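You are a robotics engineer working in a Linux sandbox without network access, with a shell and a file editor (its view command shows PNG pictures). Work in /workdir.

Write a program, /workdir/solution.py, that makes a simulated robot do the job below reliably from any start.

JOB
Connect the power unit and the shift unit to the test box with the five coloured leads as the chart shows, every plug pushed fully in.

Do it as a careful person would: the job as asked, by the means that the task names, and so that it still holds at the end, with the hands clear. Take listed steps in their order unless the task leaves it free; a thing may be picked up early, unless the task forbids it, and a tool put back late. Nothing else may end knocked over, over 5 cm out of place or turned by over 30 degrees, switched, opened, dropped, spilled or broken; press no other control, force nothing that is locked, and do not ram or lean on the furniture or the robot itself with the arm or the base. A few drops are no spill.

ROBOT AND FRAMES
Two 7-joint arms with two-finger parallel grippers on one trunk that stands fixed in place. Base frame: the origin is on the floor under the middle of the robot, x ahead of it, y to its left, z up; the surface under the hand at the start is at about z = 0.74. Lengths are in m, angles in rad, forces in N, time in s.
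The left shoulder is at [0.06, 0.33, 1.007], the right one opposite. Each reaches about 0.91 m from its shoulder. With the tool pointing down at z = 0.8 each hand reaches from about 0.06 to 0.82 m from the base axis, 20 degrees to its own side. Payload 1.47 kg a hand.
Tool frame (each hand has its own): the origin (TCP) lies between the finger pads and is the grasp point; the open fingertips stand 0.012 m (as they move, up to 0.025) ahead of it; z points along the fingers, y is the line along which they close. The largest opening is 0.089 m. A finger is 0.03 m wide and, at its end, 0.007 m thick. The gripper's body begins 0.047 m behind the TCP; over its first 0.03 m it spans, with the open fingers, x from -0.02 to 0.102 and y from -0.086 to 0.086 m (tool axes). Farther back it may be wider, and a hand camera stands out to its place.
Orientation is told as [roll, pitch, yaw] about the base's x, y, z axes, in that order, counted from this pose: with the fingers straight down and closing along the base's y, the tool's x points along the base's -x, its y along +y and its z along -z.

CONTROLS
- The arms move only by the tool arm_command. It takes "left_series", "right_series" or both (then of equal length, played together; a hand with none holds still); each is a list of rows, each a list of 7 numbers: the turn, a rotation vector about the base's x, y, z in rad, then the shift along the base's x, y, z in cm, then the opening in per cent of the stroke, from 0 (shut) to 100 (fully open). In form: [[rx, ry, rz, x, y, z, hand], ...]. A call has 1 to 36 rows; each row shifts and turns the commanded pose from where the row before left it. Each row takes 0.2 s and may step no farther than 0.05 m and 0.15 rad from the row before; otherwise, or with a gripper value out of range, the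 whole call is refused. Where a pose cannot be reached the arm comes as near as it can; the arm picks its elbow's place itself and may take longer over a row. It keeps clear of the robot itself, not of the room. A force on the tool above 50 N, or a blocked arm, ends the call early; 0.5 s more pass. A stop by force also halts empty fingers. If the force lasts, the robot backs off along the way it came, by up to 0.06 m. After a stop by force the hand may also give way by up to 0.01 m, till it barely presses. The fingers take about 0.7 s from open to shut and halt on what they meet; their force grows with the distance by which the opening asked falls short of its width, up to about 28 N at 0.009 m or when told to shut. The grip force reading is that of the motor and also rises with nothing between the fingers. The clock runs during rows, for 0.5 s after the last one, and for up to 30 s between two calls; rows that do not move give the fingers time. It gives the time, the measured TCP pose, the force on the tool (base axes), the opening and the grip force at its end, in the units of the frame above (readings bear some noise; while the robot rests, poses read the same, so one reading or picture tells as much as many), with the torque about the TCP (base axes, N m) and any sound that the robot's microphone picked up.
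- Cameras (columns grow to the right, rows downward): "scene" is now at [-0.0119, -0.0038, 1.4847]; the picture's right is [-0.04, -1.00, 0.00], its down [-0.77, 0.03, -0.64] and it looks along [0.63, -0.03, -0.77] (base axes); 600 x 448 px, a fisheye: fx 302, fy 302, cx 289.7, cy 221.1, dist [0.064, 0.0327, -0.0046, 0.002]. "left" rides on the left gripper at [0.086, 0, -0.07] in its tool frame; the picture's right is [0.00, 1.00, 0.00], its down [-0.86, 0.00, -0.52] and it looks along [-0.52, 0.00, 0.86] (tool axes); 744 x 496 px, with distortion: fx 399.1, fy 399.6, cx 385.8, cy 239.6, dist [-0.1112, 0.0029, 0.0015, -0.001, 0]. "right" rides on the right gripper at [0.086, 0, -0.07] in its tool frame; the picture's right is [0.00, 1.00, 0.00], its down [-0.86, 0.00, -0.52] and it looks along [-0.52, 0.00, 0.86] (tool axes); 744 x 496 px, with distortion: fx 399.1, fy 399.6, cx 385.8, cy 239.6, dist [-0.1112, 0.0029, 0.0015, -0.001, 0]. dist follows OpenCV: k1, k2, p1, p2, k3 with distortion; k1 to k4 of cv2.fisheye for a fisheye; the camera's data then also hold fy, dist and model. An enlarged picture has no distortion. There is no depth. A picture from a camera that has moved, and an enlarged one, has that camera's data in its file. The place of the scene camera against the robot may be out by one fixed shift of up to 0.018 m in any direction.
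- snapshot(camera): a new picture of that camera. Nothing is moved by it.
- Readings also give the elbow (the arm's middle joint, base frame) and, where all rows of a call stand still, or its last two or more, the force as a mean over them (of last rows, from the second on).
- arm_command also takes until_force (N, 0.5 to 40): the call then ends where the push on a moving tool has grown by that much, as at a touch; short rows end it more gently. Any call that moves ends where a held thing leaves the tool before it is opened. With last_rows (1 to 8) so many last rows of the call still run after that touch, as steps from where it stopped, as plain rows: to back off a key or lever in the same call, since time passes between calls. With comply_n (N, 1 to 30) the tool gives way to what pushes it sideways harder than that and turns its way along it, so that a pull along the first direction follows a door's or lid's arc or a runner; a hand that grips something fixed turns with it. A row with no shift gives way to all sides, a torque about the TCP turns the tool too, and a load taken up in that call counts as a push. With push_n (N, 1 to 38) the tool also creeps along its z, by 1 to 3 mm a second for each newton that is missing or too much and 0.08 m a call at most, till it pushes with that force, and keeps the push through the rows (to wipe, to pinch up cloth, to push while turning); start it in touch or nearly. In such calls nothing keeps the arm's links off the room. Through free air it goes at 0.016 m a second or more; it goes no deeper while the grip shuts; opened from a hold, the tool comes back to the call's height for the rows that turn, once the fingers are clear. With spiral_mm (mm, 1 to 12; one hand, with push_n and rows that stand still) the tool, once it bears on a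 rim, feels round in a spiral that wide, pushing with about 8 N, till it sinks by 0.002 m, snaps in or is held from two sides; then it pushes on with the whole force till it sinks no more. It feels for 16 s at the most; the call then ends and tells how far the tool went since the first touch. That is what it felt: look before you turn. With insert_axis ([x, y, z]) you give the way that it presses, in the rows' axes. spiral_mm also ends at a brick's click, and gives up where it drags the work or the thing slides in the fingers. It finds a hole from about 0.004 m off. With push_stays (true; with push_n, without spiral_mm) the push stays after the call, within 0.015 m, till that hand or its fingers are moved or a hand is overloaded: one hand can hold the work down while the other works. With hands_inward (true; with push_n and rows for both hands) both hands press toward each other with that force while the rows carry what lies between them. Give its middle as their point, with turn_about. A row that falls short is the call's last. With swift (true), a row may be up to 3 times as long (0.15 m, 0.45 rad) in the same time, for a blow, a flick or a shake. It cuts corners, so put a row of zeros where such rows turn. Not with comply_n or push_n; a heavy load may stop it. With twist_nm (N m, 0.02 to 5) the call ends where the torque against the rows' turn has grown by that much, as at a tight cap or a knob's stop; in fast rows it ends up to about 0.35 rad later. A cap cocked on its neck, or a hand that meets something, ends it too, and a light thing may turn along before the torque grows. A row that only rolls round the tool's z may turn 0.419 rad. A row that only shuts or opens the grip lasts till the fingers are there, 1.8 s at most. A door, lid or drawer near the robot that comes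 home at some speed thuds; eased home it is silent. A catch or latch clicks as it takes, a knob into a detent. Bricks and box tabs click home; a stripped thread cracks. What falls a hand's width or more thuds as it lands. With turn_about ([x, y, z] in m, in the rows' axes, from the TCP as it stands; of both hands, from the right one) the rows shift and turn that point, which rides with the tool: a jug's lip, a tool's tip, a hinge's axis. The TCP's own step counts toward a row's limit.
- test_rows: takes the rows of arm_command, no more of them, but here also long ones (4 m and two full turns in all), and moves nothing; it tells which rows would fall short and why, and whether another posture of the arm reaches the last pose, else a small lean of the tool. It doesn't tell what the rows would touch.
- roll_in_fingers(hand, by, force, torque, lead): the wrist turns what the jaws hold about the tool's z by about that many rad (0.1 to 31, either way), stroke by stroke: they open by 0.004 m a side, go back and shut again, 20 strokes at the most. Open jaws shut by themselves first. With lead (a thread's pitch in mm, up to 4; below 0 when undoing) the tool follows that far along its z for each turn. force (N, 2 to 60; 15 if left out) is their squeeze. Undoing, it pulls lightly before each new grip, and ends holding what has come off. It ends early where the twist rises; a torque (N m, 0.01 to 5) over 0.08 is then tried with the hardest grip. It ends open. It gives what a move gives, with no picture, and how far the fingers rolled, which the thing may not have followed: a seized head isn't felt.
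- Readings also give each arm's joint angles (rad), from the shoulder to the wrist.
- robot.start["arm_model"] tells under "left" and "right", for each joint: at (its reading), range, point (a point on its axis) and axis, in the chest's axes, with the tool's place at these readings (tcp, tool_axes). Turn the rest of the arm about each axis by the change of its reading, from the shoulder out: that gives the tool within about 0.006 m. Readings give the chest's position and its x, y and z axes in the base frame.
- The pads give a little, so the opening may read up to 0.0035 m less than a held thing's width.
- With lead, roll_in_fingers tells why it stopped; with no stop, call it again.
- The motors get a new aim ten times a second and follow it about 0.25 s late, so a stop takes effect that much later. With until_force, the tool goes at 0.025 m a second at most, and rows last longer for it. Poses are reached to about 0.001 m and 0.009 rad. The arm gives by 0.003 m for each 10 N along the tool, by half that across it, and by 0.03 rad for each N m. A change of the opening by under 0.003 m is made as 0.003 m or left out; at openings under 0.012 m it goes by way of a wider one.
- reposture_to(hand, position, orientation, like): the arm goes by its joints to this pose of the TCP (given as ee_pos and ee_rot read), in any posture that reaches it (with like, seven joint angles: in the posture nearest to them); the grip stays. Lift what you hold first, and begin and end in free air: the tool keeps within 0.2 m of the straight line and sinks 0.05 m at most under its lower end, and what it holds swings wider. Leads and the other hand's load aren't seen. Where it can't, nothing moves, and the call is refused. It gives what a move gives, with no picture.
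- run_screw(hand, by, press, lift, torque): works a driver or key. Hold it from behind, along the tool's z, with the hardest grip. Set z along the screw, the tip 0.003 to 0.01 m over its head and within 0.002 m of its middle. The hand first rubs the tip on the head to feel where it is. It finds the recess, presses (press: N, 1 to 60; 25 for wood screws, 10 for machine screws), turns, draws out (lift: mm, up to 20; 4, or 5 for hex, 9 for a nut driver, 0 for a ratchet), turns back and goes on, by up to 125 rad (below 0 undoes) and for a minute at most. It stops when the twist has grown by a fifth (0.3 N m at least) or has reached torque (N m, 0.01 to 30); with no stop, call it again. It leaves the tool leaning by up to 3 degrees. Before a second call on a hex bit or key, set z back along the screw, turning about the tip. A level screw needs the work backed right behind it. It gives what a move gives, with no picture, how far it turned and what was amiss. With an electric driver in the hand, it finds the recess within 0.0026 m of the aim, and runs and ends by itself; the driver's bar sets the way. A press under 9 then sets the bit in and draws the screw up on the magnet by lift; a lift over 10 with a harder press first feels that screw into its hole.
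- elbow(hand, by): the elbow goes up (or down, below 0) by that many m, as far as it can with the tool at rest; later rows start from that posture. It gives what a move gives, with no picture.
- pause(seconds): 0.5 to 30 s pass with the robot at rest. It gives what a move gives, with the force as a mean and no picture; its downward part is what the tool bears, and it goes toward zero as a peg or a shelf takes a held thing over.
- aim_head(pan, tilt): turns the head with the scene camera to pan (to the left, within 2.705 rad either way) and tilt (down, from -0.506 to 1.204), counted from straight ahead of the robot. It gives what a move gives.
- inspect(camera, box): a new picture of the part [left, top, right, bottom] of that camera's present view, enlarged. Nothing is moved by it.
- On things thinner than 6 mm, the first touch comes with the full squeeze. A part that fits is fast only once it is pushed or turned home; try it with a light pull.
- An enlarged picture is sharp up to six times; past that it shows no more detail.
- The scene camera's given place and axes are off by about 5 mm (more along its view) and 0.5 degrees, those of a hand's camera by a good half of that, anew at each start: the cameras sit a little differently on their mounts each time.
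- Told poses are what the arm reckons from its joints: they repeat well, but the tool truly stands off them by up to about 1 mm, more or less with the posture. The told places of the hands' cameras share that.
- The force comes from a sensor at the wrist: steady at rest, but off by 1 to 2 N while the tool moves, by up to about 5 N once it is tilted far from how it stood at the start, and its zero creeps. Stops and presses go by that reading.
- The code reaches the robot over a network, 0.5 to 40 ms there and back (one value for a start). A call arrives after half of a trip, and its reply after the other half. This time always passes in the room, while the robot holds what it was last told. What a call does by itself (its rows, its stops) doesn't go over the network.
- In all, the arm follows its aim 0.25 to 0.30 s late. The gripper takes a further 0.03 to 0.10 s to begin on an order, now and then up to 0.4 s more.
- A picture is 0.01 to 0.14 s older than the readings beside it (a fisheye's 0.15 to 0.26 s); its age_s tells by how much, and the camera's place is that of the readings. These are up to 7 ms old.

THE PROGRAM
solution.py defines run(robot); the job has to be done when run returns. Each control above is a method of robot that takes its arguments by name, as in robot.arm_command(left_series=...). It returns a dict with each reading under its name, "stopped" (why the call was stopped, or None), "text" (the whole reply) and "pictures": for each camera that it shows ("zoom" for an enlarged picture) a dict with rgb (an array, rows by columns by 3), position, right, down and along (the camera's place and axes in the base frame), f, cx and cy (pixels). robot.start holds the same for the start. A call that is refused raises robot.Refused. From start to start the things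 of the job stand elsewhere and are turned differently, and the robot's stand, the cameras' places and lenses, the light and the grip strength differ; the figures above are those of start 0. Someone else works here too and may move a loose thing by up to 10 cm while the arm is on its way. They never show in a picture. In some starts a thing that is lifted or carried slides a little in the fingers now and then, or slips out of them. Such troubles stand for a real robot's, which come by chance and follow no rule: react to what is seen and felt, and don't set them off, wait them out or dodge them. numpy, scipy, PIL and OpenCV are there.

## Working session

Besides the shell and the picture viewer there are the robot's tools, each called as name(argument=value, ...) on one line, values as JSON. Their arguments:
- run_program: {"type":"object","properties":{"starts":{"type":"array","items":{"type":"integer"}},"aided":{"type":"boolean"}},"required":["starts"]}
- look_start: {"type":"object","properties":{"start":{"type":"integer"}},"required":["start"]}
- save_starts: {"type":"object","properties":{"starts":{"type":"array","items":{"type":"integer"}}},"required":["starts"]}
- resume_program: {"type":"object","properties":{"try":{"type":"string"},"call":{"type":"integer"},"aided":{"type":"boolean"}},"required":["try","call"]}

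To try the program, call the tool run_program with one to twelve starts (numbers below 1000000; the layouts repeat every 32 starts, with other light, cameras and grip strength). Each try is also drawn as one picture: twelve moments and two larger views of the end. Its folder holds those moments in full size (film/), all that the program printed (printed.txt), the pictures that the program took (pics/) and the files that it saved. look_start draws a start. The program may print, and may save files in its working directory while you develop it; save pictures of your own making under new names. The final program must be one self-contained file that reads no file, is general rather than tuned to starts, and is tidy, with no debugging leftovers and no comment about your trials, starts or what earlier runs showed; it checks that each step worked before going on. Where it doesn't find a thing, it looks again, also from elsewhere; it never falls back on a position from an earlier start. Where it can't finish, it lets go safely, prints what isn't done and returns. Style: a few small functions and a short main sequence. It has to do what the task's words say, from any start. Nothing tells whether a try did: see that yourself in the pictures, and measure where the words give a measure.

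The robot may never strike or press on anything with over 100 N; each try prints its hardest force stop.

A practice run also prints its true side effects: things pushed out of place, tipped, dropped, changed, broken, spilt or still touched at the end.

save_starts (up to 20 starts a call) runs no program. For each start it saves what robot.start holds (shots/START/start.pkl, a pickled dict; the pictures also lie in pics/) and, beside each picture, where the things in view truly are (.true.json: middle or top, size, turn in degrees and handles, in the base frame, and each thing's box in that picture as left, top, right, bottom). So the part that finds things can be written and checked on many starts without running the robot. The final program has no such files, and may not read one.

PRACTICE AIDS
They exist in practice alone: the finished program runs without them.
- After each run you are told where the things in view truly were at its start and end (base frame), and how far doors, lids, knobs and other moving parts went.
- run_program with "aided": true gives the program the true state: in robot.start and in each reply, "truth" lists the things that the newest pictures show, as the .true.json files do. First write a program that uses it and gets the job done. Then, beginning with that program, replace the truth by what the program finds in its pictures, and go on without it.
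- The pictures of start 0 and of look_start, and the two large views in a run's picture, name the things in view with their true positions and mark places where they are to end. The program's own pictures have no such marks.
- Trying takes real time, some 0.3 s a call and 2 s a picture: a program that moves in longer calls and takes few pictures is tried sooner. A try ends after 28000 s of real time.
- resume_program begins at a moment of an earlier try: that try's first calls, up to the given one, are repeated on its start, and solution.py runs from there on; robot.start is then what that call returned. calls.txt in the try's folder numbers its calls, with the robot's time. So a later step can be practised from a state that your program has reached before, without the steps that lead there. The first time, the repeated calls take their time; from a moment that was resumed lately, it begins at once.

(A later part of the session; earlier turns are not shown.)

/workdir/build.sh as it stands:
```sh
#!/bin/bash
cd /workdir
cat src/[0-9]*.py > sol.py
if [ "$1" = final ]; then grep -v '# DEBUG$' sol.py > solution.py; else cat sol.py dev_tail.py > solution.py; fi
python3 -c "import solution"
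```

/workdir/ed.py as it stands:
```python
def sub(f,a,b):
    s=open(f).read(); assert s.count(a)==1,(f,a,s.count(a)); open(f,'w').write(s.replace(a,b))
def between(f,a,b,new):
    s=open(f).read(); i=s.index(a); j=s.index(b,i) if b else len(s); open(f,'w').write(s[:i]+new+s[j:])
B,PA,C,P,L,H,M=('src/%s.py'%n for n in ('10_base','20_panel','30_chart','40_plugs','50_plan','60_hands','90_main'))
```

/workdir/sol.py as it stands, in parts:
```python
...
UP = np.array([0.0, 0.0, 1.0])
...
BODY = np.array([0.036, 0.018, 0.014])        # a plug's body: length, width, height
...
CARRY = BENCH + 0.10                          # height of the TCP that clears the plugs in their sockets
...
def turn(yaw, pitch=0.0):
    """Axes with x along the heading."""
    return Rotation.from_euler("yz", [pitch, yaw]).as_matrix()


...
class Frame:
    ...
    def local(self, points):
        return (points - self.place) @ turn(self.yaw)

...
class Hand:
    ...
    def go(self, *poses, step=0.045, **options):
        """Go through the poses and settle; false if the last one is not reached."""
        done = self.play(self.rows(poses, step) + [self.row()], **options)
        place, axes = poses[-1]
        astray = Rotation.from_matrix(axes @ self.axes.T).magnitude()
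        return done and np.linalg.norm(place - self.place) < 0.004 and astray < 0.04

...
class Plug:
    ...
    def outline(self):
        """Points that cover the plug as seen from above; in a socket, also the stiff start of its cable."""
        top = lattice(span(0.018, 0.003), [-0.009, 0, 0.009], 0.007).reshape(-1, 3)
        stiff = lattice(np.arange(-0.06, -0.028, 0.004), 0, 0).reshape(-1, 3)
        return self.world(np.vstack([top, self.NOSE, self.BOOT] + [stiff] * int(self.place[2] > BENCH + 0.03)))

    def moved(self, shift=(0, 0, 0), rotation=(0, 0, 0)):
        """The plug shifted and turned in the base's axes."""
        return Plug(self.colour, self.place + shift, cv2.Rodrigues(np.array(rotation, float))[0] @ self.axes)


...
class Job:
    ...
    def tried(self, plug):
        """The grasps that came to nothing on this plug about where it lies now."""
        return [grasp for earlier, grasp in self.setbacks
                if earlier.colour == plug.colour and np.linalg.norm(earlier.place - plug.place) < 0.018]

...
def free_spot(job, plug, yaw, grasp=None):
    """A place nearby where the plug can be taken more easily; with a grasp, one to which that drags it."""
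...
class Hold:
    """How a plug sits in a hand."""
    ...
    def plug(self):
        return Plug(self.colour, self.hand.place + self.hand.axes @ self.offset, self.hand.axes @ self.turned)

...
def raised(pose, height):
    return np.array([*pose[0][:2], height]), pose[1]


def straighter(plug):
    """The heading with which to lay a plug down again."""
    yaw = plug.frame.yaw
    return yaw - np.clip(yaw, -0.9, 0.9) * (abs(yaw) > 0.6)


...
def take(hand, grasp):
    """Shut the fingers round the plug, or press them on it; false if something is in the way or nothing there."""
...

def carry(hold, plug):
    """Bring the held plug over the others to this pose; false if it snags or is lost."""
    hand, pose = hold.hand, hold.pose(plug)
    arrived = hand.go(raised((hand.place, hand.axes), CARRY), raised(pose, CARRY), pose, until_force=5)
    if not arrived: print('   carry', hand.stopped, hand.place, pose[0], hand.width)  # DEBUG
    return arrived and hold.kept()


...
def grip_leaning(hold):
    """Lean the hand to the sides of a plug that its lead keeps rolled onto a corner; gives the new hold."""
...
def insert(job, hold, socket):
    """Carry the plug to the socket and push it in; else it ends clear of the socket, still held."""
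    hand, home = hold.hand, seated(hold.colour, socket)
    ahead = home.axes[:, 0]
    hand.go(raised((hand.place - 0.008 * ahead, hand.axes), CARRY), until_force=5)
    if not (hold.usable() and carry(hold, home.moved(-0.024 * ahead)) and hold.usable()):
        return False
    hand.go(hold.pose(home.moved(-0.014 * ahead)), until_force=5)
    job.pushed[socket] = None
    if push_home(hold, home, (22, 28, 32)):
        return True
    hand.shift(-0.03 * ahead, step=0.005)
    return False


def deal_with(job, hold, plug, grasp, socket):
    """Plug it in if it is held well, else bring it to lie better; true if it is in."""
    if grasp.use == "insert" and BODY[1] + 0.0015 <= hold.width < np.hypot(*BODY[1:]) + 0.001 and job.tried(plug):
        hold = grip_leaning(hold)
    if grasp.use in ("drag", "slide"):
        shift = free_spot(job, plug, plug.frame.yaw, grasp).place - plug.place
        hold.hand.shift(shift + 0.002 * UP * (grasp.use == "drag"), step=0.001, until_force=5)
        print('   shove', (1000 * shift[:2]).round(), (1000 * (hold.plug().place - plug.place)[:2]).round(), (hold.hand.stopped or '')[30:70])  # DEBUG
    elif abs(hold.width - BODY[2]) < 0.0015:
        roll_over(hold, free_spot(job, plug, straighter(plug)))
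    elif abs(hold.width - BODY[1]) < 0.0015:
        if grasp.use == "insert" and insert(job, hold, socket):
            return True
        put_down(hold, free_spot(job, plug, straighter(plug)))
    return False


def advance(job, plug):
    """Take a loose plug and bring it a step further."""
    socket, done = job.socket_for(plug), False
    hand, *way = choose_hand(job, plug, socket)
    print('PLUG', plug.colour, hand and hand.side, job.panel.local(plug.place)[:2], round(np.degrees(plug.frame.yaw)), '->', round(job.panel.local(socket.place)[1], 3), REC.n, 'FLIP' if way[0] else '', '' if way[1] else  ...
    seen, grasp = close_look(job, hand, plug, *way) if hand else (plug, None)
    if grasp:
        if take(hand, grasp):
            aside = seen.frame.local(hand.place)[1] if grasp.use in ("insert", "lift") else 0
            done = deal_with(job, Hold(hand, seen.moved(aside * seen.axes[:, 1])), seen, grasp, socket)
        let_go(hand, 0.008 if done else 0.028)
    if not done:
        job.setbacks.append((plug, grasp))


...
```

```bash
cd /workdir; python3 brief.py 041 81 242 75 73 | sed -E 's/\| check [a-z]+ -[0-9][^|]*//g' | cut -c1-230
```

```text
== runs/041_start242
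2 red left [-0.033  0.211] 0 -> 0.045 85 | fit 1 1.0 0.0 d=[-0.9 -0.4 0.2] dyaw=-0 tilt=93
4 blue left [-0.077  0.110] 11 -> 0.0 125 | close [0.4 1.1] -0.5 0.84 d=[-1.9 -0.4 1. ] dyaw=0 tilt=84 | grasp (80, -21.0, 0.0, [-0.0, 6.0], 'lift') | swept [0.4 0. ] None | park [0.446 0.236] 11
5 blue left [-0.076  0.134] 16 -> 0.0 143 | close [0.7 1. ] -0.4 0.84 d=[-1.6 0.5 1. ] dyaw=-0 tilt=85 | fit -5 0.99 0.0 d=[-1.6 -0. 1. ] dyaw=-0 tilt=85 | fit -1 1.0 0.4 d=[-2. -0.4 1.5] dyaw=-0 tilt=85 | pushed 22 [-3.7 0.5 0.2]
6 blue left [-0.075  0.146] 18 -> 0.0 167 | close [0.4 0.5] -0.3 0.83 d=[-1.1 0.7 1. ] dyaw=0 tilt=84 | fit -2 1.0 0.0 d=[-1.5 -0.5 1. ] dyaw=0 tilt=87 | fit -2 1.0 0.0 d=[-1.7 -0.4 0.7] dyaw=-0 tilt=87 | pushed 22 [-3. 0.9 -0.2] 
7 blue right [-0.036 -0.016] -20 -> -0.195 188 | grasp (102, -93.0, 4.0, False, 'drag') | down 0.004  | width 0.004 | shove [-38. -25.] [-37. -23.]
8 blue right [-0.074 -0.042] -28 -> -0.195 204 | pushed 22 [-1.5 -0.3 0.1] [] 0.018 it sank and bears again, or is held from two sides | pushed 28 [ 0.7 -0. -0.4] ['heard: snap'] 0.018 it sank and bears again, or is held from two 
9 white right [-0.125 -0.125] -57 -> -0.295 226 | swept [ 0.1 -0.3] None
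10 white left [-0.064 -0.063] 39 -> -0.045 250 | close [ 3.6 -2. ] 1.4 0.75 d=[-3.8 0.8 2. ] dyaw=-1 tilt=80 | fit -10 0.86 0.8 d=[-3.3 -0.2 1.4] dyaw=-0 tilt=80 | fit 1 1.0 0.0 d=[-3.9 0.1 2.3] dyaw=-0 tilt=91
11 black right [-0.066 -0.255] -11 -> -0.09 271 | swept [ 0.2 -0.2] None | pushed 22 [-5. -0.1 0.2] [] 0.018 None | pushed 28 [-1.7 1.4 -1.9] [] 0.018 it sank and bears again, or is held from two sides | pushed 32 [-1.2 1.6 -1.3] 
13 black right [-0.073  -0.290] -46 -> -0.245 320 | grasp (86, -21.0, -0.0, [-12.0, 18.0], 'lift') | swept [-0.2 0.1] None | park [ 0.441 -0.241] 0 | carry the held thing left the tool [ 0.439 -0.176 0.817] [ 0.420 -0.241 0.766] 0
14 black right [-0.063 -0.281] -47 -> -0.245 339 | grasp (91, -21.0, 0.0, False, 'lift') | down 0.003  | park [ 0.461 -0.144] 0 | carry [ 0.450 -0.166 0.813] [ 0.442 -0.144 0.773] 0.018
15 black right [-0.062 -0.276 ] -47 -> -0.245 356 | carry [ 0.448 -0.165 0.815] [ 0.466 -0.145 0.806] 0.018 | park [ 0.463 -0.139] 0 | carry [ 0.445 -0.139 0.774 ] [ 0.446 -0.139 0.770] 0.018 | check white 2.9 -0.2 0.69 d=[-2.1 0.
16 black right [-0.059 -0.235] -28 -> -0.245 375 | check white 2.7 -0.0 0.7 d=[-2.1 0.1 -0.5] dyaw=1 tilt=90
17 reseat white 396 | pushed 25 [-0.2 -0. 0.1] [] 0.018 it sank and bears again, or is held from two sides | All five leads are connected.
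== runs/041_start73
0 blue right [-0.092 -0.012] -6 -> -0.0 45 | down 0.004 
3 red left [-0.07    0.183] 8 -> 0.045 107 | grasp (90, -25.0, -0.0, [0.0, 0.0], 'lift') | swept [0. 0.2] None | park [0.353 0.196] 8 | carry [0.328 0.192 0.770] [0.328 0.193 0.770] 0.018
6 yellow left [-0.024  0.176] 12 -> 0.207 168 | fit -1 1.0 -0.8 d=[-0. -0.2 -0.6] dyaw=0 tilt=87 | carry [0.441 0.173 0.770] [0.424 0.206 0.800] 0.018 | park [0.412 0.175] 12 | carry [0.440 0.174 0.771] [0.404 0.173 0.767 ] 0.018
7 yellow left [-0.025  0.175] 11 -> 0.207 187 | carry [0.441 0.174 0.769] [0.424 0.206 0.800] 0.018 | park [0.424 0.175] 11 | carry [0.440 0.173 0.771] [0.415 0.173 0.767] 0.018
11 white right [-0.080 -0.173] -34 -> -0.295 269 | swept [-0.2 0.5] None
12 yellow left [-0.025  0.175] 11 -> 0.207 293 | grasp (73, -21.0, 0.0, False, 'lift') | park [0.423 0.175] 11 | carry [0.428 0.171 0.769] [0.403 0.171 0.766] 0.018
13 yellow left [-0.025  0.174] 12 -> 0.207 309 | grasp (75, -38.0, 0.0, False, 'drag') | width 0.003 | shove [-25. 0.] [-26. 1.]
14 yellow left [-0.051  0.174 ] 12 -> 0.207 325 | All five leads are connected.
== runs/041_start75
0 white right [-0.097  -0.158] 29 -> -0.295 45 | close [-0.5 -0.3] -0.0 0.84 d=[-0.1 -0.4 1. ] dyaw=1 tilt=87 | fit -5 0.96 1.6 d=[0.1 0.2 1. ] dyaw=1 tilt=87 | fit -5 1.0 2.8 d=[0.4 0.4 1.2] dyaw=1 tilt=87 | pushed 22 [-6.2 0.5 1
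3 white right [-0.115 -0.112] 53 -> -0.045 109 | check white 1.7 -0.4 0.68 d=[-1.2 1.5 0.6] dyaw=-1 tilt=89
5 red left [-0.052  0.226] 3 -> 0.045 151 | check white 1.7 0.0 0.67 d=[-1.2 1.5 0.6] dyaw=-1 tilt=89
6 yellow left [-0.044   0.138] -22 -> 0.207 172 | check white 1.6 -0.9 0.67 d=[-1.2 1.5 0.6] dyaw=-1 tilt=89
8 black right [-0.104  -0.253] -6 -> -0.245 214 | swept [-0.2 0.3] None
9 black right [-0.038 -0.190] 2 -> -0.09 238 | grasp (96, -98.0, -2.0, False, 'drag') | down 0.007  | check blue 1.6 0.1 0.78 d=[-1.6 -0.6 0.3] dyaw=-0 tilt=89
10 black right [-0.033 -0.190] 0 -> -0.09 252 | grasp (118, -78.0, -2.0, [-6.0, -0.0], 'drag') | swept [-0.2 0.2] None | down 0.0  | width 0.004 | shove [-100. -100.] [-32. -33.] : the force on the tool changed by as mu | hung [ 4
11 black right [-0.043 -0.183] 12 -> -0.09 274 | grasp (130, -88.0, -1.0, False, 'drag') | width 0.004 | shove [-62. -38.] [-23. -14.] : the force on the tool changed by as mu | hung [ 3.4 0.5 -0.3] [ 0.323 -0.268 0.810] | check w
12 black right [-0.063 -0.178 ] 22 -> -0.09 292 | grasp (90, -68.0, -1.0, False, 'drag') | down -0.000  | width 0.004 | shove [-38. -38.] [-25. -27.] the force on the tool changed by as muc | hung [ 5. 2.2 -0.8] [ 0.324 -0.281 0.8
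13 black right [-0.078  -0.162] 36 -> -0.09 311 | grasp (72, 7.0, -0.0, False, 'lift') | park [ 0.421 -0.188 ] 0 | check white 2.3 -1.4 0.66 d=[-2.2 1.5 0.6] dyaw=-4 tilt=90 | check white 1.7 2.4 0.67 d=[-2.2 -1.9 -0.2] dyaw=7 til
14 black right [-0.046 -0.138] 21 -> -0.09 327 | check white 2.4 -1.7 0.68 d=[-2.2 1.5 0.6] dyaw=-3 tilt=90
15 reseat blue 348 | pushed 25 [ 0. 0.3 -0. ] [] 0.018 it sank and bears again, or is held from two sides | check white 2.5 -2.0 0.67 d=[-2.2 1.5 0.6] dyaw=-3 tilt=90 | check white 1.9 1.6 0.69 d=[-2.2 -1.9 -0.2] dyaw=7 tilt=91
16 reseat white 363 | pushed 25 [0.6 0.4 0.5] [] 0.018 it sank and bears again, or is held from two sides | check white 2.7 -1.8 0.68 d=[-2.2 1.5 0.6] dyaw=-3 tilt=90
17 reseat white 378 | pushed 25 [-2. 0.6 0.6] [] 0.018 None | park [ 0.396 -0.345] 0 | carry [ 0.389 -0.345 0.768] [ 0.390 -0.345 0.767] 0.018 
18 white right [-0.080 -0.292] -43 -> -0.295 395 | check white 1.6 -0.1 0.69 d=[-1.2 0.5 0.6] dyaw=-0 tilt=89
19 reseat red 416 | pushed 25 [ 1.1 0.3 -0.5] [] 0.018 None | check white 1.7 -0.0 0.68 d=[-1.2 0.5 0.6] dyaw=-0 tilt=89 | All five leads are connected.
== runs/041_start81
0 black right [-0.024 -0.226] -7 -> -0.09 45 | carry [ 0.494 -0.276 0.769] [ 0.477 -0.139 0.802] 0.018 | park [ 0.461 -0.276] -8 | carry [ 0.495 -0.276 0.769] [ 0.457 -0.275 0.767] 0.018
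11 black right [-0.023 -0.224] -14 -> -0.09 264 | grasp (108, -93.0, -0.0, False, 'drag') | width 0.004 | shove [-100. -88.] [-33. -33.] : the force on the tool changed by as mu | hung [ 4.9 3.4 -1. ] [ 0.379 -0.282 0.799] | check
12 black right [-0.027 -0.240] -14 -> -0.09 283 | grasp (87, -73.0, -1.0, False, 'drag') | down 0.000  | width 0.004 | shove [-88. -88.] [-38. -40.] : the force on the tool changed by as mu | hung [ 4.6 2. -1.2] [ 0.389 -0.308 0.7
13 black right [-0.023 -0.239 ] 3 -> -0.09 302 | grasp None | check black 6.3 -4.4 0.73 d=[ 0.3 -0.8 0.3] dyaw=-1 tilt=90 | check white 4.5 5.9 0.69 d=[-4.8 -5.5 0.3] dyaw=14 tilt=90
14 unplug blue 312 | park [ 0.444 -0.231] 0 | check black 6.2 -4.0 0.71 d=[ 0.3 -0.8 0.3] dyaw=-1 tilt=90 | check white 4.5 5.5 0.69 d=[-4.8 -4.5 0.3] dyaw=13 tilt=91
15 black right [-0.022 -0.240] 1 -> -0.09 328 | grasp None | check black 6.3 -4.4 0.72 d=[ 0.3 -0.8 0.3] dyaw=-1 tilt=90 | check white 4.7 5.3 0.69 d=[-4.8 -4.5 0.3] dyaw=13 tilt=91
16 black right [-0.022 -0.239] 2 -> -0.09 338 | grasp None | check black 6.9 -4.3 0.72 d=[ 0.3 -0.8 0.3] dyaw=-1 tilt=90 | check white 4.6 5.7 0.68 d=[-4.8 -4.5 0.3] dyaw=13 tilt=91
17 unplug black 348 | park [ 0.432 -0.281] 0 | carry [ 0.425 -0.281 0.781] [ 0.426 -0.282 0.766] 0.018 | check white 4.5 5.4 0.68 d=[-4.8 -4.5 0.3] dyaw=13 tilt=91 | ghost black [-0.035 -0.043] d=[ -46.8 -186.5 14. ] dyaw=10 tilt=
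18 black right [-0.035 -0.043] 0 -> -0.09 364 | close [24.4 -5.1] 20.7 0.02 d=[-131.2 -146.5 14. ] dyaw=-11 tilt=90 | check white 4.9 5.1 0.69 d=[-4.8 -4.5 0.3] dyaw=13 tilt=91 | ghost black [-0.036 -0.042] d=[ -45.8 -187.5 14. ] 
19 black right [-0.036 -0.042] 0 -> -0.09 374 | close [25.7 -6.1] 20.8 0.02 d=[-131.7 -146.2 14. ] dyaw=-11 tilt=90 | check white 4.7 5.6 0.69 d=[-4.8 -4.5 0.3] dyaw=13 tilt=91 | ghost black [-0.035 -0.043] d=[ -46.8 -186.5 14. ] 
20 unplug white 384 | park [ 0.418 -0.107 ] 0 | carry [ 0.412 -0.107 0.774 ] [ 0.412 -0.107 0.767] 0.018 
21 black right [-0.081 -0.235] 5 -> -0.245 400 | close [0.6 2.1] 2.0 0.88 d=[ 5. -7.5 0. ] dyaw=-7 tilt=90 | down 0.008  
22 black right [-0.080 -0.235] 4 -> -0.245 414 | close [2. 0.4] 0.0 0.88 d=[ 3.4 -4.7 0. ] dyaw=-4 tilt=90 | down 0.008  
23 black right [-0.084 -0.238] 9 -> -0.245 428 | close [ 6.3 -2.9] 29.4 0.75 d=[ 1.1 4.4 12. ] dyaw=-29 tilt=87 | grasp (84, -21.0, 0.0, False, 'lift') | down 0.008  
24 black right [-0.101  -0.250] -2 -> -0.09 442 | close [24.6 -6.8] -21.3 0.64 d=[ 3.7 -2.7 0. ] dyaw=14 tilt=90 
27 unplug white 472 | park [ 0.444 -0.356] 0 
28 black right [-0.100 -0.249] -2 -> -0.09 488 | close [24.3 -6.5] -20.9 0.64 d=[ 3.9 -2.9 0. ] dyaw=15 tilt=90 
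30 black right [-0.076 -0.255] -22 -> -0.245 508 | grasp (104, 23.0, 0.0, False, 'slide') | press 0.013 True | shove [13. 38.] [12. 35.] 
31 black right [-0.064 -0.211 ] 61 -> -0.09 530 FLIP INDIRECT | close [2. 2.1] 0.7 0.87 d=[-2.2 -1.2 1. ] dyaw=-49 tilt=86 | grasp None 
32 black right [-0.065 -0.210] 61 -> -0.09 544 FLIP INDIRECT | close [2.3 1.8] -0.1 0.87 d=[-2.5 -1.2 1. ] dyaw=-48 tilt=86 | grasp (107, 3.0, 0.0, False, 'slide') | press 0.013 True | shove [-62. 0.] [-62. 1.] 
33 black right [-0.153 -0.218] 12 -> -0.09 562 | close [24.9 2.2] 17.4 0.6 d=[2.6 2.9 1. ] dyaw=-13 tilt=87 
34 black right [-0.153 -0.218] 12 -> -0.09 572 | close [25.2 -4. ] -41.1 0.72 d=[ 9.8 -1.6 0. ] dyaw=32 tilt=90 
35 black right [-0.130 -0.206] 14 -> -0.09 582 | close [ 0.5 -0.4] 0.8 0.8 d=[0.8 0.5 1. ] dyaw=1 tilt=87 | grasp (107, 15.0, 5.0, False, 'slide') | press 0.013 True | shove [-13. 38.] [-11. 36.] 
36 black right [-0.137 -0.172 ] 30 -> -0.09 600 | close [-0.3 -0.8] 0.3 0.81 d=[-0.7 -0.3 1. ] dyaw=1 tilt=87 | fit 14 0.93 -5.6 d=[ 6.8 -1.1 -57.7] dyaw=3 tilt=86 | park [ 0.386 -0.222] 30 
37 black right [-0.137  -0.167] 33 -> -0.09 617 | close [ 0.2 -1.1] 0.0 0.82 d=[-1.3 -0.7 1. ] dyaw=0 tilt=86 | fit -3 1.0 0.8 d=[-1.2 0.2 0.2] dyaw=0 tilt=87 | fit -2 1.0 -0.8 d=[-1.1 -0.5 0.7] dyaw=-0 tilt=87 | pushed 22 [-2.6 -
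38 black right [-0.064 -0.194] -51 -> -0.245 640 | close [-0.9 -0.2] 0.2 0.77 d=[ 3.3 -0.9 0. ] dyaw=0 tilt=90 | grasp (140, -1.0, 0.0, False, 'slide') | press 0.013 True | shove [-25. -25.] [-14. -14.] : the force on the tool cha
39 black right [-0.073  -0.206] -61 -> -0.245 657 | close [-1. -0.4] -0.1 0.83 d=[3.7 0.5 0. ] dyaw=1 tilt=90 | fit -3 1.0 2.0 d=[4.1 0.2 0.4] dyaw=1 tilt=90 | fit -5 0.94 3.2 d=[ 3.1 0.1 -0.6] dyaw=0 tilt=90 
40 white right [-0.073 -0.048] 30 -> -0.045 678 
41 white right [-0.082 -0.283] -43 -> -0.295 699 | fit 2 1.0 1.2 d=[ 1.1 -0.4 -0.5] dyaw=-1 tilt=95 
42 blue right [-0.068 -0.164] -39 -> -0.195 720 | fit -2 1.0 1.6 d=[ 2.6 0.4 -0.1] dyaw=1 tilt=89
43 reseat white 741 | pushed 25 [-0.2 -0.1 1.2] [] 0.018 None | All five leads are connected.
```

```bash
cd /workdir && cat > /tmp/e.py <<'E'
from ed import *
sub(H,'''    hand.go(raised((hand.place - 0.008 * ahead, hand.axes), CARRY), until_force=5)
''','''    hand.go(raised((hand.place, hand.axes), CARRY), until_force=5)
''')
sub(H,'''def carry(hold, plug):''','''def draw_out(job, hold):
    """Draw a held plug whose nose lies under or against a box clear of it."""
    depth = job.panel.local(hold.plug().outline())[:, 0].max() + 0.01
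    if depth > 0:
        hold.hand.shift(turn(job.panel.yaw) @ [-depth, 0, 0.0005], step=0.005, until_force=5)
        print('   drawn', round(depth, 4), hold.hand.stopped)  # DEBUG


def carry(hold, plug):''')
between(H,'def deal_with(job, hold, plug, grasp, socket):','def advance(job, plug):','''def shove(job, hand, plug, grasp):
    """Move a plug along the bench to where it lies freer."""
    shift = free_spot(job, plug, plug.frame.yaw, grasp).place - plug.place
    start = hand.place  # DEBUG
    hand.shift(shift + 0.002 * UP * (grasp.use == "drag"), step=0.001, until_force=5)
    print('   shove', (1000 * shift[:2]).round(), (1000 * (hand.place - start)[:2]).round(), (hand.stopped or '')[30:70])  # DEBUG


def deal_with(job, hold, plug, grasp, socket):
    """Plug it in if it is held well, else bring it to lie better; true if it is in."""
    if grasp.use == "insert" and BODY[1] + 0.0015 <= hold.width < np.hypot(*BODY[1:]) + 0.001 and job.tried(plug):
        hold = grip_leaning(hold)
    on_edge, flat = (abs(hold.width - width) < 0.0015 for width in (BODY[2], BODY[1]))
    if not (on_edge or flat):
        return False
    draw_out(job, hold)
    if flat and grasp.use == "insert" and insert(job, hold, socket):
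        return True
    (put_down if flat else roll_over)(hold, free_spot(job, plug, straighter(plug)))
    return False


''')
sub(H,'''        if take(hand, grasp):
            aside = seen.frame.local(hand.place)[1] if grasp.use in ("insert", "lift") else 0
            done = deal_with(job, Hold(hand, seen.moved(aside * seen.axes[:, 1])), seen, grasp, socket)
''','''        taken = take(hand, grasp)
        if taken and grasp.use in ("drag", "slide"):
            shove(job, hand, seen, grasp)
        elif taken:
            centred = seen.moved(seen.frame.local(hand.place)[1] * seen.axes[:, 1])
            done = deal_with(job, Hold(hand, centred), seen, grasp, socket)
''')
E
PYTHONPATH=.:$PYTHONPATH python3 /tmp/e.py && ./build.sh; grep -h "pushed" runs/041*/log.txt | awk '{print $2, ($0 ~ /snap/)}' | sort | uniq -c; grep -h -B3 -A3 "pushed 32" runs/041*/log.txt | grep -v "check\|loose" | sed 's/stopped in row.*hand): //; s/; the comm.*//' | cut -c1-150
```

```text
     11 22 0
    116 22 1
      7 25 0
      7 28 0
      4 28 1
      2 32 0
      5 32 1
   fit -2 1.0 0.8 truth d=[0.4 0.2 0.7] dyaw=0 tilt=87
   pushed 22 [-5.9  1.2  2.7] [] 0.018 it sank and bears again, or is held from two sides
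   pushed 28 [-2.2  1.5  2. ] [] 0.018 it sank and bears again, or is held from two sides
   pushed 32 [-1.   1.2  2.1] ['heard: snap'] 0.018 it sank and bears again, or is held from two sides
--
   fit -1 1.0 0.8 truth d=[-0.8  0.   0.9] dyaw=0 tilt=86
   pushed 22 [-4.  -0.8  1. ] [] 0.0181 it sank and bears again, or is held from two sides
   pushed 28 [-2.2 -0.9 -0.2] [] 0.0181 it sank and bears again, or is held from two sides
   pushed 32 [ 2.6 -0.8 -1.1] ['heard: snap'] 0.0181 it sank and bears again, or is held from two sides
--
   fit -1 1.0 0.4 truth d=[-2.  -0.4  1.5] dyaw=-0 tilt=85
   pushed 22 [-3.7  0.5  0.2] [] 0.018 it sank and bears again, or is held from two sides
   pushed 28 [-2.4  1.  -0.5] [] 0.018 it sank and bears again, or is held from two sides
   pushed 32 [-1.7  1.1 -1. ] [] 0.018 it sank and bears again, or is held from two sides
   park [0.4489 0.2479] 15
--
   fit -2 1.0 2.4 truth d=[ 1.1 -0.3  0.1] dyaw=-0 tilt=90
   pushed 22 [-5.  -0.1  0.2] [] 0.018 None
   pushed 28 [-1.7  1.4 -1.9] [] 0.018 it sank and bears again, or is held from two sides
   pushed 32 [-1.2  1.6 -1.3] [] 0.018 it sank and bears again, or is held from two sides
   park [ 0.4718 -0.1427] -11
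   carry the force on the tool changed by as much as was asked
--
   fit -1 1.0 1.2 truth d=[-0.6  0.5  0.5] dyaw=1 tilt=88
   pushed 22 [-4.3 -0.1  1. ] [] 0.018 it sank and bears again, or is held from two sides
   pushed 28 [-1.7  0.6  0.3] [] 0.018 it sank and bears again, or is held from two sides
   pushed 32 [-0.2  0.2  0.6] ['heard: snap'] 0.018 it sank and bears again, or is held from two sides
--
   fit -5 1.0 2.8 truth d=[0.4 0.4 1.2] dyaw=1 tilt=87
   pushed 22 [-6.2  0.5  1.5] [] 0.018 it sank and bears again, or is held from two sides
   pushed 28 [-5.8  0.8  1.5] [] 0.018 it sank and bears again, or is held from two sides
   pushed 32 [-1.   0.7 -0. ] ['heard: snap'] 0.018 it sank and bears again, or is held from two sides
--
   fit -2 1.0 -0.8 truth d=[-1.1 -0.5  0.7] dyaw=-0 tilt=87
   pushed 22 [-2.6 -0.3  1.2] [] 0.0181 it sank and bears again, or is held from two sides
   pushed 28 [-2.1 -0.3  0.9] [] 0.0181 it sank and bears again, or is held from two sides
   pushed 32 [ 6.7 -0.1 -1.5] ['heard: snap'] 0.0181 it sank and bears again, or is held from two sides
```

run_program(starts=[73,81,75,242], aided=true)

```text
start 73: the program ran to its end; ended at 475 s after 276 calls; force stops 0; side effects: none; picture: runs/042_start73/film.png
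truly, at the start (base frame, m): red lead middle [0.288, 0.196, 0.743]; red plug middle [0.403, 0.241, 0.747], turned -82.0 degrees; red plug middle [0.411, 0.185, 0.747], turned -82.0 degrees; yellow lead middle [0.286, 0.046, 0.743]; yellow plug middle [0.379, 0.127, 0.747], turned -62.0 degrees; yellow plug middle [0.404, 0.077, 0.747], turned -65.0 degrees; blue lead middle [0.265, -0.021, 0.744]; blue plug middle [0.381, -0.045, 0.747], turned -89.0 degrees; blue plug middle [0.388, -0.012, 0.747], turned -96.0 degrees; white lead middle [0.259, -0.122, 0.743]; white plug middle [0.376, -0.16, 0.747], turned -95.0 degrees; white plug middle [0.38, -0.104, 0.747], turned -95.0 degrees; black lead middle [0.32, -0.272, 0.743]; black plug middle [0.434, -0.318, 0.747], turned -99.0 degrees; black plug middle [0.443, -0.262, 0.747], turned -99.0 degrees
truly, at the end (base frame, m): red lead middle [0.359, 0.154, 0.763]; red plug middle [0.463, 0.263, 0.782], turned -90.0 degrees; red plug middle [0.463, 0.045, 0.782], turned -91.0 degrees; yellow lead middle [0.348, 0.148, 0.762]; yellow plug middle [0.463, 0.207, 0.782], turned -90.0 degrees; yellow plug middle [0.463, 0.09, 0.782], turned -90.0 degrees; blue lead middle [0.355, -0.098, 0.762]; blue plug middle [0.463, -0.195, 0.782], turned -90.0 degrees; blue plug middle [0.463, 0.0, 0.782], turned -89.0 degrees; white lead middle [0.365, -0.17, 0.768]; white plug middle [0.463, -0.295, 0.782], turned -90.0 degrees; white plug middle [0.463, -0.045, 0.782], turned -89.0 degrees; black lead middle [0.35, -0.168, 0.763]; black plug middle [0.463, -0.245, 0.782], turned -90.0 degrees; black plug middle [0.463, -0.09, 0.782], turned -89.0 degrees
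! filled 10 setbacks 1 proud 0

start 81: the program ran to its end; ended at 1788 s after 977 calls; force stops 2, the hardest at 50 N; side effects: none; picture: runs/042_start81/film.png
truly, at the start (base frame, m): red lead middle [0.375, 0.171, 0.743]; red plug middle [0.481, 0.234, 0.747], turned -72.0 degrees; red plug middle [0.497, 0.18, 0.747], turned -72.0 degrees; yellow lead middle [0.341, 0.045, 0.743]; yellow plug middle [0.461, 0.072, 0.747], turned -91.0 degrees; yellow plug middle [0.46, 0.016, 0.747], turned -91.0 degrees; blue lead middle [0.323, -0.061, 0.744]; blue plug middle [0.444, -0.08, 0.748], turned -85.0 degrees; blue plug middle [0.442, -0.024, 0.747], turned -86.0 degrees; white lead middle [0.357, -0.111, 0.744]; white plug middle [0.434, -0.205, 0.747], turned -126.0 degrees; white plug middle [0.47, -0.161, 0.747], turned -128.0 degrees; black lead middle [0.382, -0.289, 0.743]; black plug middle [0.497, -0.333, 0.747], turned -98.0 degrees; black plug middle [0.504, -0.278, 0.747], turned -98.0 degrees
truly, at the end (base frame, m): red lead middle [0.407, 0.103, 0.768]; red plug middle [0.513, 0.213, 0.782], turned -89.0 degrees; red plug middle [0.513, -0.005, 0.782], turned -90.0 degrees; yellow lead middle [0.398, 0.099, 0.762]; yellow plug middle [0.513, 0.157, 0.782], turned -90.0 degrees; yellow plug middle [0.513, 0.04, 0.782], turned -90.0 degrees; blue lead middle [0.406, -0.159, 0.764]; blue plug middle [0.513, -0.245, 0.782], turned -90.0 degrees; blue plug middle [0.513, -0.05, 0.782], turned -90.0 degrees; white lead middle [0.416, -0.214, 0.765]; white plug middle [0.513, -0.344, 0.782], turned -91.0 degrees; white plug middle [0.513, -0.095, 0.782], turned -90.0 degrees; black lead middle [0.407, -0.229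, 0.761]; black plug middle [0.513, -0.295, 0.782], turned -90.0 degrees; black plug middle [0.513, -0.14, 0.782], turned -90.0 degrees
! filled 10 setbacks 35 proud 0

start 75: the program ran to its end; ended at 645 s after 347 calls; force stops 0; side effects: none; picture: runs/042_start75/film.png
truly, at the start (base frame, m): red lead middle [0.304, 0.197, 0.743]; red plug middle [0.421, 0.232, 0.747], turned -84.0 degrees; red plug middle [0.426, 0.177, 0.747], turned -89.0 degrees; yellow lead middle [0.314, 0.104, 0.743]; yellow plug middle [0.436, 0.086, 0.747], turned -112.0 degrees; yellow plug middle [0.416, 0.037, 0.747], turned -112.0 degrees; blue lead middle [0.277, -0.092, 0.743]; blue plug middle [0.4, -0.097, 0.747], turned -79.0 degrees; blue plug middle [0.389, -0.042, 0.747], turned -79.0 degrees; white lead middle [0.265, -0.238, 0.746]; white plug middle [0.383, -0.207, 0.748], turned -60.0 degrees; white plug middle [0.358, -0.156, 0.747], turned -62.0 degrees; black lead middle [0.257, -0.27, 0.743]; black plug middle [0.378, -0.305, 0.747], turned -96.0 degrees; black plug middle [0.372, -0.262, 0.747], turned -102.0 degrees
truly, at the end (base frame, m): red lead middle [0.357, 0.104, 0.768]; red plug middle [0.463, 0.213, 0.782], turned -89.0 degrees; red plug middle [0.463, -0.005, 0.782], turned -91.0 degrees; yellow lead middle [0.348, 0.1, 0.762]; yellow plug middle [0.463, 0.157, 0.782], turned -90.0 degrees; yellow plug middle [0.463, 0.04, 0.782], turned -90.0 degrees; blue lead middle [0.358, -0.139, 0.766]; blue plug middle [0.463, -0.245, 0.782], turned -91.0 degrees; blue plug middle [0.463, -0.05, 0.782], turned -90.0 degrees; white lead middle [0.395, -0.211, 0.786]; white plug middle [0.463, -0.345, 0.782], turned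 -90.0 degrees; white plug middle [0.463, -0.095, 0.782], turned -89.0 degrees; black lead middle [0.351, -0.21, 0.766]; black plug middle [0.463, -0.295, 0.782], turned -90.0 degrees; black plug middle [0.463, -0.14, 0.782], turned -89.0 degrees
! filled 10 setbacks 2 proud 0

start 242: the program ran to its end; ended at 797 s after 411 calls; force stops 0; side effects: none; picture: runs/042_start242/film.png
truly, at the start (base frame, m): red lead middle [0.315, 0.358, 0.743]; red plug middle [0.433, 0.393, 0.747], turned -87.0 degrees; red plug middle [0.436, 0.337, 0.747], turned -87.0 degrees; yellow lead middle [0.303, 0.163, 0.744]; yellow plug middle [0.418, 0.233, 0.747], turned -69.0 degrees; yellow plug middle [0.41, 0.173, 0.747], turned -61.0 degrees; blue lead middle [0.345, 0.1, 0.745]; blue plug middle [0.474, 0.077, 0.747], turned -89.0 degrees; blue plug middle [0.455, 0.131, 0.747], turned -93.0 degrees; white lead middle [0.348, 0.026, 0.745]; white plug middle [0.43, -0.065, 0.747], turned -127.0 degrees; white plug middle [0.462, -0.021, 0.747], turned -124.0 degrees; black lead middle [0.343, -0.161, 0.743]; black plug middle [0.455, -0.212, 0.747], turned -101.0 degrees; black plug middle [0.466, -0.157, 0.747], turned -101.0 degrees
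truly, at the end (base frame, m): red lead middle [0.422, 0.225, 0.772]; red plug middle [0.513, 0.362, 0.782], turned -89.0 degrees; red plug middle [0.513, 0.144, 0.782], turned -89.0 degrees; yellow lead middle [0.398, 0.248, 0.762]; yellow plug middle [0.513, 0.307, 0.782], turned -89.0 degrees; yellow plug middle [0.513, 0.19, 0.782], turned -90.0 degrees; blue lead middle [0.416, 0.013, 0.763]; blue plug middle [0.513, -0.095, 0.782], turned -90.0 degrees; blue plug middle [0.513, 0.101, 0.782], turned -91.0 degrees; white lead middle [0.414, -0.069, 0.769]; white plug middle [0.513, -0.194, 0.782], turned -91.0 degrees; white plug middle [0.513, 0.055, 0.782], turned -90.0 degrees; black lead middle [0.4, -0.068, 0.761]; black plug middle [0.513, -0.145, 0.782], turned -90.0 degrees; black plug middle [0.513, 0.01, 0.782], turned -89.0 degrees
! filled 10 setbacks 7 proud 0
```

```bash
cd /workdir; python3 brief.py 042 | sed -E 's/\| check [a-z]+ -[0-9][^|]*//g' | cut -c1-200
```

```text
== runs/042_start242
1 yellow left [-0.120  0.070] 29 -> 0.089 65 | pushed 22 [-3.2 1. -0.5] [] 0.018 it sank and bears again, or is held from two sides | pushed 28 [ 1. 0.9 -1.3] ['heard: snap'] 0.018 it sank and bears a
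2 red left [-0.034  0.211] 1 -> 0.045 86 | drawn 0.005 None
4 blue left [-0.080  0.115] 15 -> 0.0 127 | close [0.8 0.5] -0.5 0.82 d=[-0.7 -0.3 1. ] dyaw=-0 tilt=84 | grasp (81, -25.0, -0.0, [0.0, 0.0], 'lift') | swept [-0.1 0. ] None | park [0.444 0.241 ] 14
5 blue left [-0.079  0.141] 20 -> 0.0 145 | close [1.3 0.9] -0.1 0.83 d=[-0.8 -0.7 1. ] dyaw=0 tilt=84 | fit 8 1.0 -2.4 d=[-0.8 -0.5 -1.2] dyaw=-0 tilt=96
6 blue right [-0.029 -0.023] -10 -> -0.195 165 | grasp (86, -73.0, 3.0, False, 'drag') | width 0.003 | shove [-25. -25.] [-25. -25.]
7 blue right [-0.052 -0.057] -29 -> -0.195 181 | fit 2 1.0 0.0 d=[-0.2 0. 0.1] dyaw=-0 tilt=93
10 white right [-0.116 -0.141] -56 -> -0.294 244 | swept [0.1 0.1] None
11 white left [-0.029 -0.112] -10 -> -0.045 268 | close [ 1. -0.1] 1.4 0.78 d=[-1.4 -1.2 2. ] dyaw=-0 tilt=79 | grasp (103, -1.0, -5.0, False, 'slide') | press 0.013 True | shove [-25. -25.] [-25. -25
12 white left [-0.018 -0.122 ] -8 -> -0.045 286 | close [ 2.3 -0.8] 1.3 0.71 d=[-3.5 -0.5 2. ] dyaw=-0 tilt=79 | grasp (103, -43.0, 0.0, False, 'drag') | width 0.003 | shove [-100. -75.] [-60. -49.] t
13 white left [-0.033 -0.105] 12 -> -0.045 306 | close [ 1.3 -0.6] 0.2 0.79 d=[-2.3 -0.2 1. ] dyaw=-0 tilt=85 | grasp (117, -93.0, -4.0, [0.0, -12.0], 'drag') | swept [-0.9 -0.5] None | down 0.004  | 
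14 white left [-0.029 -0.097] 13 -> -0.045 326 | grasp (157, -92.0, -6.0, [-18.0, -0.0], 'drag') | swept [-0.3 1.1] None | down 0.003  | width 0.003 | shove [-25. -50.] [ -8. -20.] the force on the to
15 white left [-0.027  -0.082] 35 -> -0.045 355 | close [-0.1 -0.7] -0.9 0.28 d=[-2.1 0.3 1. ] dyaw=1 tilt=87 | grasp (106, -93.0, 3.0, False, 'drag') | width 0.003 | shove [-37. -50.] [-21. -33.] the
16 white left [-0.044 -0.118] 28 -> -0.045 374 | close [ 2.3 -0.6] 0.5 0.77 d=[-2.1 -0. 2. ] dyaw=0 tilt=82 | fit -6 0.91 -0.4 d=[-2.1 -0.7 1. ] dyaw=0 tilt=82 | pushed 22 [-1.2 -0.2 -1.5] [] 0.018 it
17 reseat blue 396 | pushed 25 [ 1.1 0.1 -0.9] [] 0.018 None | All five leads are connected.
== runs/042_start73
0 blue right [-0.093 -0.011] -6 -> -0.0 45 | down 0.004 
3 red left [-0.069  0.184] 8 -> 0.045 107 | grasp (88, -83.0, -0.0, False, 'drag') | width 0.004 | shove [-50. 13.] [-52. 10.]
6 yellow left [-0.023  0.176] 14 -> 0.207 166 | drawn 0.016 None
8 black right [-0.039 -0.259] -8 -> -0.09 209 | drawn 0.001 None
10 white right [-0.080 -0.174] -34 -> -0.295 252 | swept [-0.6 -0.2] None | All five leads are connected.
== runs/042_start75
0 white right [-0.096 -0.16  ] 30 -> -0.295 45 | close [ 0.6 -0.2] 0.0 0.82 d=[-0.6 0.5 1. ] dyaw=0 tilt=87 | fit -3 1.0 0.4 d=[-0.8 -0.4 0.2] dyaw=-1 tilt=87 | fit -5 0.97 0.8 d=[0.1 0.1 0.5] dyaw=-0
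8 black right [-0.102 -0.253] -5 -> -0.245 213 | swept [-0. 0.1] None | hung [-2.6 -0.3 -2.2] [ 0.451 -0.296 0.832] | hung [-0.4 -0.2 -1.8] [ 0.433 -0.298 0.873 ]
9 black right [-0.041 -0.191] 3 -> -0.09 241 | grasp (96, -98.0, -3.0, False, 'drag') | down 0.0  | width 0.004 | shove [-88. -50.] [-91. -50.]
10 black right [-0.094 -0.205] 17 -> -0.09 259 | swept [-0.2 0.2] None | carry [ 0.417 -0.163 0.839 ] [ 0.427 -0.139 0.802] 0.018 | park [ 0.352 -0.293] 17
12 reseat black 302 | pushed 25 [ 3. 0.2 -0.1] [] 0.018 None
13 reseat white 317 | pushed 25 [ 2.1 0.1 -0.6] [] 0.018 it sank and bears again, or is held from two sides
14 reseat blue 332 | pushed 25 [0.1 0.3 0. ] [] 0.018 it sank and bears again, or is held from two sides | All five leads are connected.
== runs/042_start81
0 black right [-0.024 -0.226 ] -7 -> -0.09 45 | drawn 0.015 None
1 black right [-0.038  -0.265] -34 -> -0.245 66 | drawn 0.000 None
3 blue right [-0.088 -0.089] 46 -> -0.195 107 | swept [-0.2 -0.7] None | fit 7 1.0 -2.0 d=[-1.6 0.2 1.5] dyaw=0 tilt=96 | pushed 22 [-2.3 0.1 -2.1] [] 0.018 it sank and bears again, or is held from tw
4 blue left [-0.098  0.005] 49 -> -0.0 132 | ghost white [-0.016 -0.064] d=[ -6.1 -11.8 1. ] dyaw=57 tilt=86
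5 white right [-0.016 -0.064] 0 -> -0.045 153 | close [10.4 -6.1] 26.8 0.17 d=[-18. -0.3 1. ] dyaw=30 tilt=86 | ghost white [-0.016 -0.064] d=[ -6.1 -11.8 1. ] dyaw=57 tilt=86
7 unplug black 173 | park [ 0.443 -0.138] 0 | carry [ 0.436 -0.137 0.778 ] [ 0.436 -0.139 0.766] 0.018
8 white right [-0.025 -0.088] 39 -> -0.045 189 | grasp (75, -38.0, -0.0, False, 'drag') | width 0.003 | shove [-38. -38.] [-37. -37.] | check black 45.4 9.9 0.54 d=[-37.8 -0. -31.6] dyaw=17 tilt=77
9 white right [-0.045 -0.108] 22 -> -0.045 206 | grasp (97, -5.0, 0.0, False, 'slide') | press 0.013 True | shove [-13. -25.] [-11. -25.] 
10 white right [-0.043 -0.118] 15 -> -0.045 223 | grasp (125, -38.0, 0.0, False, 'drag') | width 0.003 | shove [-13. -25.] [-12. -26.] 
11 white right [-0.050 -0.124] 11 -> -0.045 239 | grasp (140, -1.0, -5.0, False, 'slide') | press 0.013 True | shove [-13. -25.] [ -8. -18.] : the force on the tool passed its limit 
13 white right [-0.050 -0.129] 7 -> -0.045 273 | grasp (155, -92.0, -10.0, [0.0, 12.0], 'drag') | swept [-0.2 0.1] None | down 0.006 
14 black right [-0.049 -0.110] 8 -> -0.09 290 | close [0.5 0.4] 2.2 0.78 d=[-0.6 -1.3 2. ] dyaw=-1 tilt=80 | grasp (100, -1.0, 5.0, False, 'slide') | press 0.013 True | shove [-13. 25.] [-1. 2.] the f
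16 red left [-0.049  0.282] 18 -> 0.263 324 
17 red left [-0.032  0.229] 13 -> 0.045 345 | drawn 0.007 None 
18 yellow left [-0.069  0.122] -1 -> 0.207 367 
19 yellow right [-0.060  0.067] -32 -> 0.09 388 | swept [ 0.4 -0.2] None | carry [0.448 0.029 0.798] [0.465 0.040 0.802] 0.018 | park [0.462 0.056] -31 | carry [0.449 0.030 0.801] [0.448 0.065 0.767] 
20 yellow right [-0.059  0.071 ] -33 -> 0.09 411 | fit -7 0.95 -0.4 d=[ 1.8 -0.2 -1.7] dyaw=0 tilt=84 | carry [0.450 0.030 0.805] [0.466 0.040 0.806] 0.018 | park [0.464 0.046 ] -33 | carry [0.449 0.0
21 yellow right [-0.060  0.071] -35 -> 0.09 431 | carry [0.452 0.030 0.800] [0.469 0.040 0.802] 0.018 | park [0.463 0.060] 0 | carry [0.450 0.059 0.767] [0.450 0.060 0.767] 0.018 
22 yellow left [-0.049  0.106] -23 -> 0.09 450 
23 black right [-0.047 -0.109] 8 -> -0.09 471 | close [1.1 0.4] 2.1 0.78 d=[-1. -1.3 2. ] dyaw=-0 tilt=80 | grasp (151, -94.0, -48.0, [-12.0, -0.0], 'drag') | swept [-0.6 -0.2] None | width 0.003 | sh
24 white right [-0.100 -0.104] 8 -> -0.045 491 | grasp (95, -1.0, 0.0, False, 'slide') | press 0.013 True | shove [ 25. -25.] [ 25. -24.] 
25 white right [-0.078 -0.113] 15 -> -0.045 509 | grasp (95, -1.0, 0.0, False, 'slide') | press 0.013 True | shove [ 13. -25.] [ 11. -25.]
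26 white right [-0.069 -0.132] 6 -> -0.045 526 | grasp (135, -1.0, 0.0, False, 'slide') | press 0.013 True | shove [ 13. -25.] [ 11. -24.] 
27 black right [-0.067 -0.122] 14 -> -0.09 543 | close [0.7 0.3] 1.4 0.81 d=[-0.1 -0.2 2. ] dyaw=0 tilt=82 | grasp (96, -90.0, -46.0, False, 'drag') | width 0.003 | shove [-38. 13.] [-36. 12.] 
28 white right [-0.090 -0.126] 2 -> -0.045 560 | grasp (96, 3.0, -0.0, False, 'slide') | press 0.013 True | shove [ 37. -13.] [ 36. -12.] 
29 black right [-0.067 -0.119 ] 15 -> -0.09 578 | close [-0.3 0.6] 1.3 0.82 d=[-0.3 -1. 1. ] dyaw=0 tilt=84 | grasp (97, -1.0, 0.0, False, 'slide') | press 0.013 True | shove [-13. 25.] [-11. 25.] 
30 white right [-0.061 -0.110] 13 -> -0.045 595 | grasp (145, -91.0, -11.0, [-0.0, 12.0], 'drag') | swept [ 0. -0.1] None | down 0.005  
31 white right [-0.060 -0.110] 14 -> -0.045 612 | grasp (178, 7.0, 0.0, False, 'slide') | press 0.013 True | shove [ 0. -25.] [ 1. -25.] : the force on the tool changed by as mu 
32 black right [-0.074 -0.109] 18 -> -0.09 629 | close [-0. 0.7] 1.9 0.81 d=[-0.3 -0.2 1. ] dyaw=-0 tilt=83 | grasp (135, -1.0, -0.0, False, 'slide') | press 0.013 True | shove [ 0. 25.] [-0. 24.] 
33 white right [-0.060 -0.101] 19 -> -0.045 646 | grasp (180, -1.0, -5.0, False, 'slide') | press 0.013 True | shove [ 0. -25.] [ 0. -25.] : the force on the tool changed by as mu | check red 1.6 -0.2
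34 black right [-0.071 -0.106] 18 -> -0.09 663 | close [ 0.2 -0. ] 1.4 0.82 d=[-0.4 -0.9 1. ] dyaw=1 tilt=83 | grasp (146, -92.0, -51.0, False, 'drag') | width 0.003 | shove [-37. 0.] [-38. 0.] 
35 black right [-0.103 -0.1  ] 17 -> -0.09 680 | close [-0.3 0.1] 2.6 0.82 d=[-0.6 -0.7 1. ] dyaw=-1 tilt=83 | grasp (98, -85.0, -57.0, False, 'drag') | down 0.077 None 
36 black right [-0.103 -0.100] 17 -> -0.09 694 | close [-0.1 0.2] 1.9 0.8 d=[-0.7 -0.5 1. ] dyaw=-0 tilt=83 | grasp (99, 11.0, -0.0, False, 'slide') | press 0.013 True | shove [38. 38.] [2. 3.] the fo
37 white right [-0.091 -0.114] 10 -> -0.045 711 | grasp (151, -90.0, -14.0, [-12.0, 0.0], 'drag') | swept [-0.1 -0.4] None | down 0.005  
38 black right [-0.102 -0.096] 20 -> -0.09 728 | close [-0.2 -0.1] 1.9 0.82 d=[-0.8 0. 1. ] dyaw=0 tilt=83 | grasp (139, -90.0, -59.0, False, 'drag') | down 0.080 None | check red 1.6 0.0 0.75 d=[-1.4
39 black right [-0.102 -0.096] 20 -> -0.09 742 | close [-0.1 0.1] 1.7 0.81 d=[-0.9 -0.1 1. ] dyaw=0 tilt=83 | grasp (139, 11.0, 0.0, False, 'slide') | press 0.013 True | shove [37. 38.] [8. 7.] : the 
40 white right [-0.085 -0.108] 11 -> -0.045 759 | grasp (178, 7.0, 0.0, False, 'slide') | press 0.013 True | shove [ 25. -25.] [ 24. -25.] 
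41 black right [-0.077 -0.108] 18 -> -0.09 777 | close [0.8 0.3] 1.4 0.81 d=[-0.5 -0.7 1. ] dyaw=-0 tilt=83 | grasp (150, -82.0, -39.0, [-6.0, 0.0], 'drag') | swept [ 0. -0.2] None | width 0.004 | sho
42 white right [-0.105 -0.103 ] 10 -> -0.045 797 | grasp (122, -92.0, -21.0, False, 'drag') | width 0.003 | shove [ -37. -100.] [-41. -93.] : the force on the tool changed by as mu 
43 white right [-0.147 -0.136] 41 -> -0.045 815 | close [ 0.4 -1. ] -0.2 0.85 d=[-1.1 -1.3 1. ] dyaw=0 tilt=86 | grasp (86, -73.0, -2.0, False, 'drag') | down 0.000  | width 0.003 | shove [ 13. -88.] 
44 white right [-0.145 -0.161] 52 -> -0.045 832 | close [ 0.3 -1.4] -0.4 0.79 d=[-1. -0.5 1. ] dyaw=0 tilt=85 | grasp (101, 3.0, -5.0, False, 'slide') | press 0.013 True | shove [62. 25.] [27. 12.] : 
45 white right [-0.120 -0.150] 51 -> -0.045 849 | grasp (95, -1.0, 0.0, False, 'slide') | press 0.013 True | shove [38. 25.] [37. 23.] 
47 black right [-0.093 -0.062] 29 -> -0.09 888 | swept [ 0.3 -0.2] None | fit -24 0.91 2.4 d=[22.4 -1.7 0.4] dyaw=-2 tilt=78 | carry [ 0.470 -0.137 0.821] [ 0.469 -0.139 0.794] 0.018 | park [ 0.468 -0
48 black right [-0.033  -0.096] 3 -> -0.09 910 | drawn 0.007 None
49 reseat blue 932 | pushed 25 [1.2 0.4 0.4] [] 0.018 it sank and bears again, or is held from two sides
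50 reseat red 947 | pushed 25 [ 0.6 -0. -0.5] [] 0.018 None
51 reseat white 962 | pushed 25 [ 1.8 0. -0.5] [] 0.018 it sank and bears again, or is held from two sides | All five leads are connected.
```

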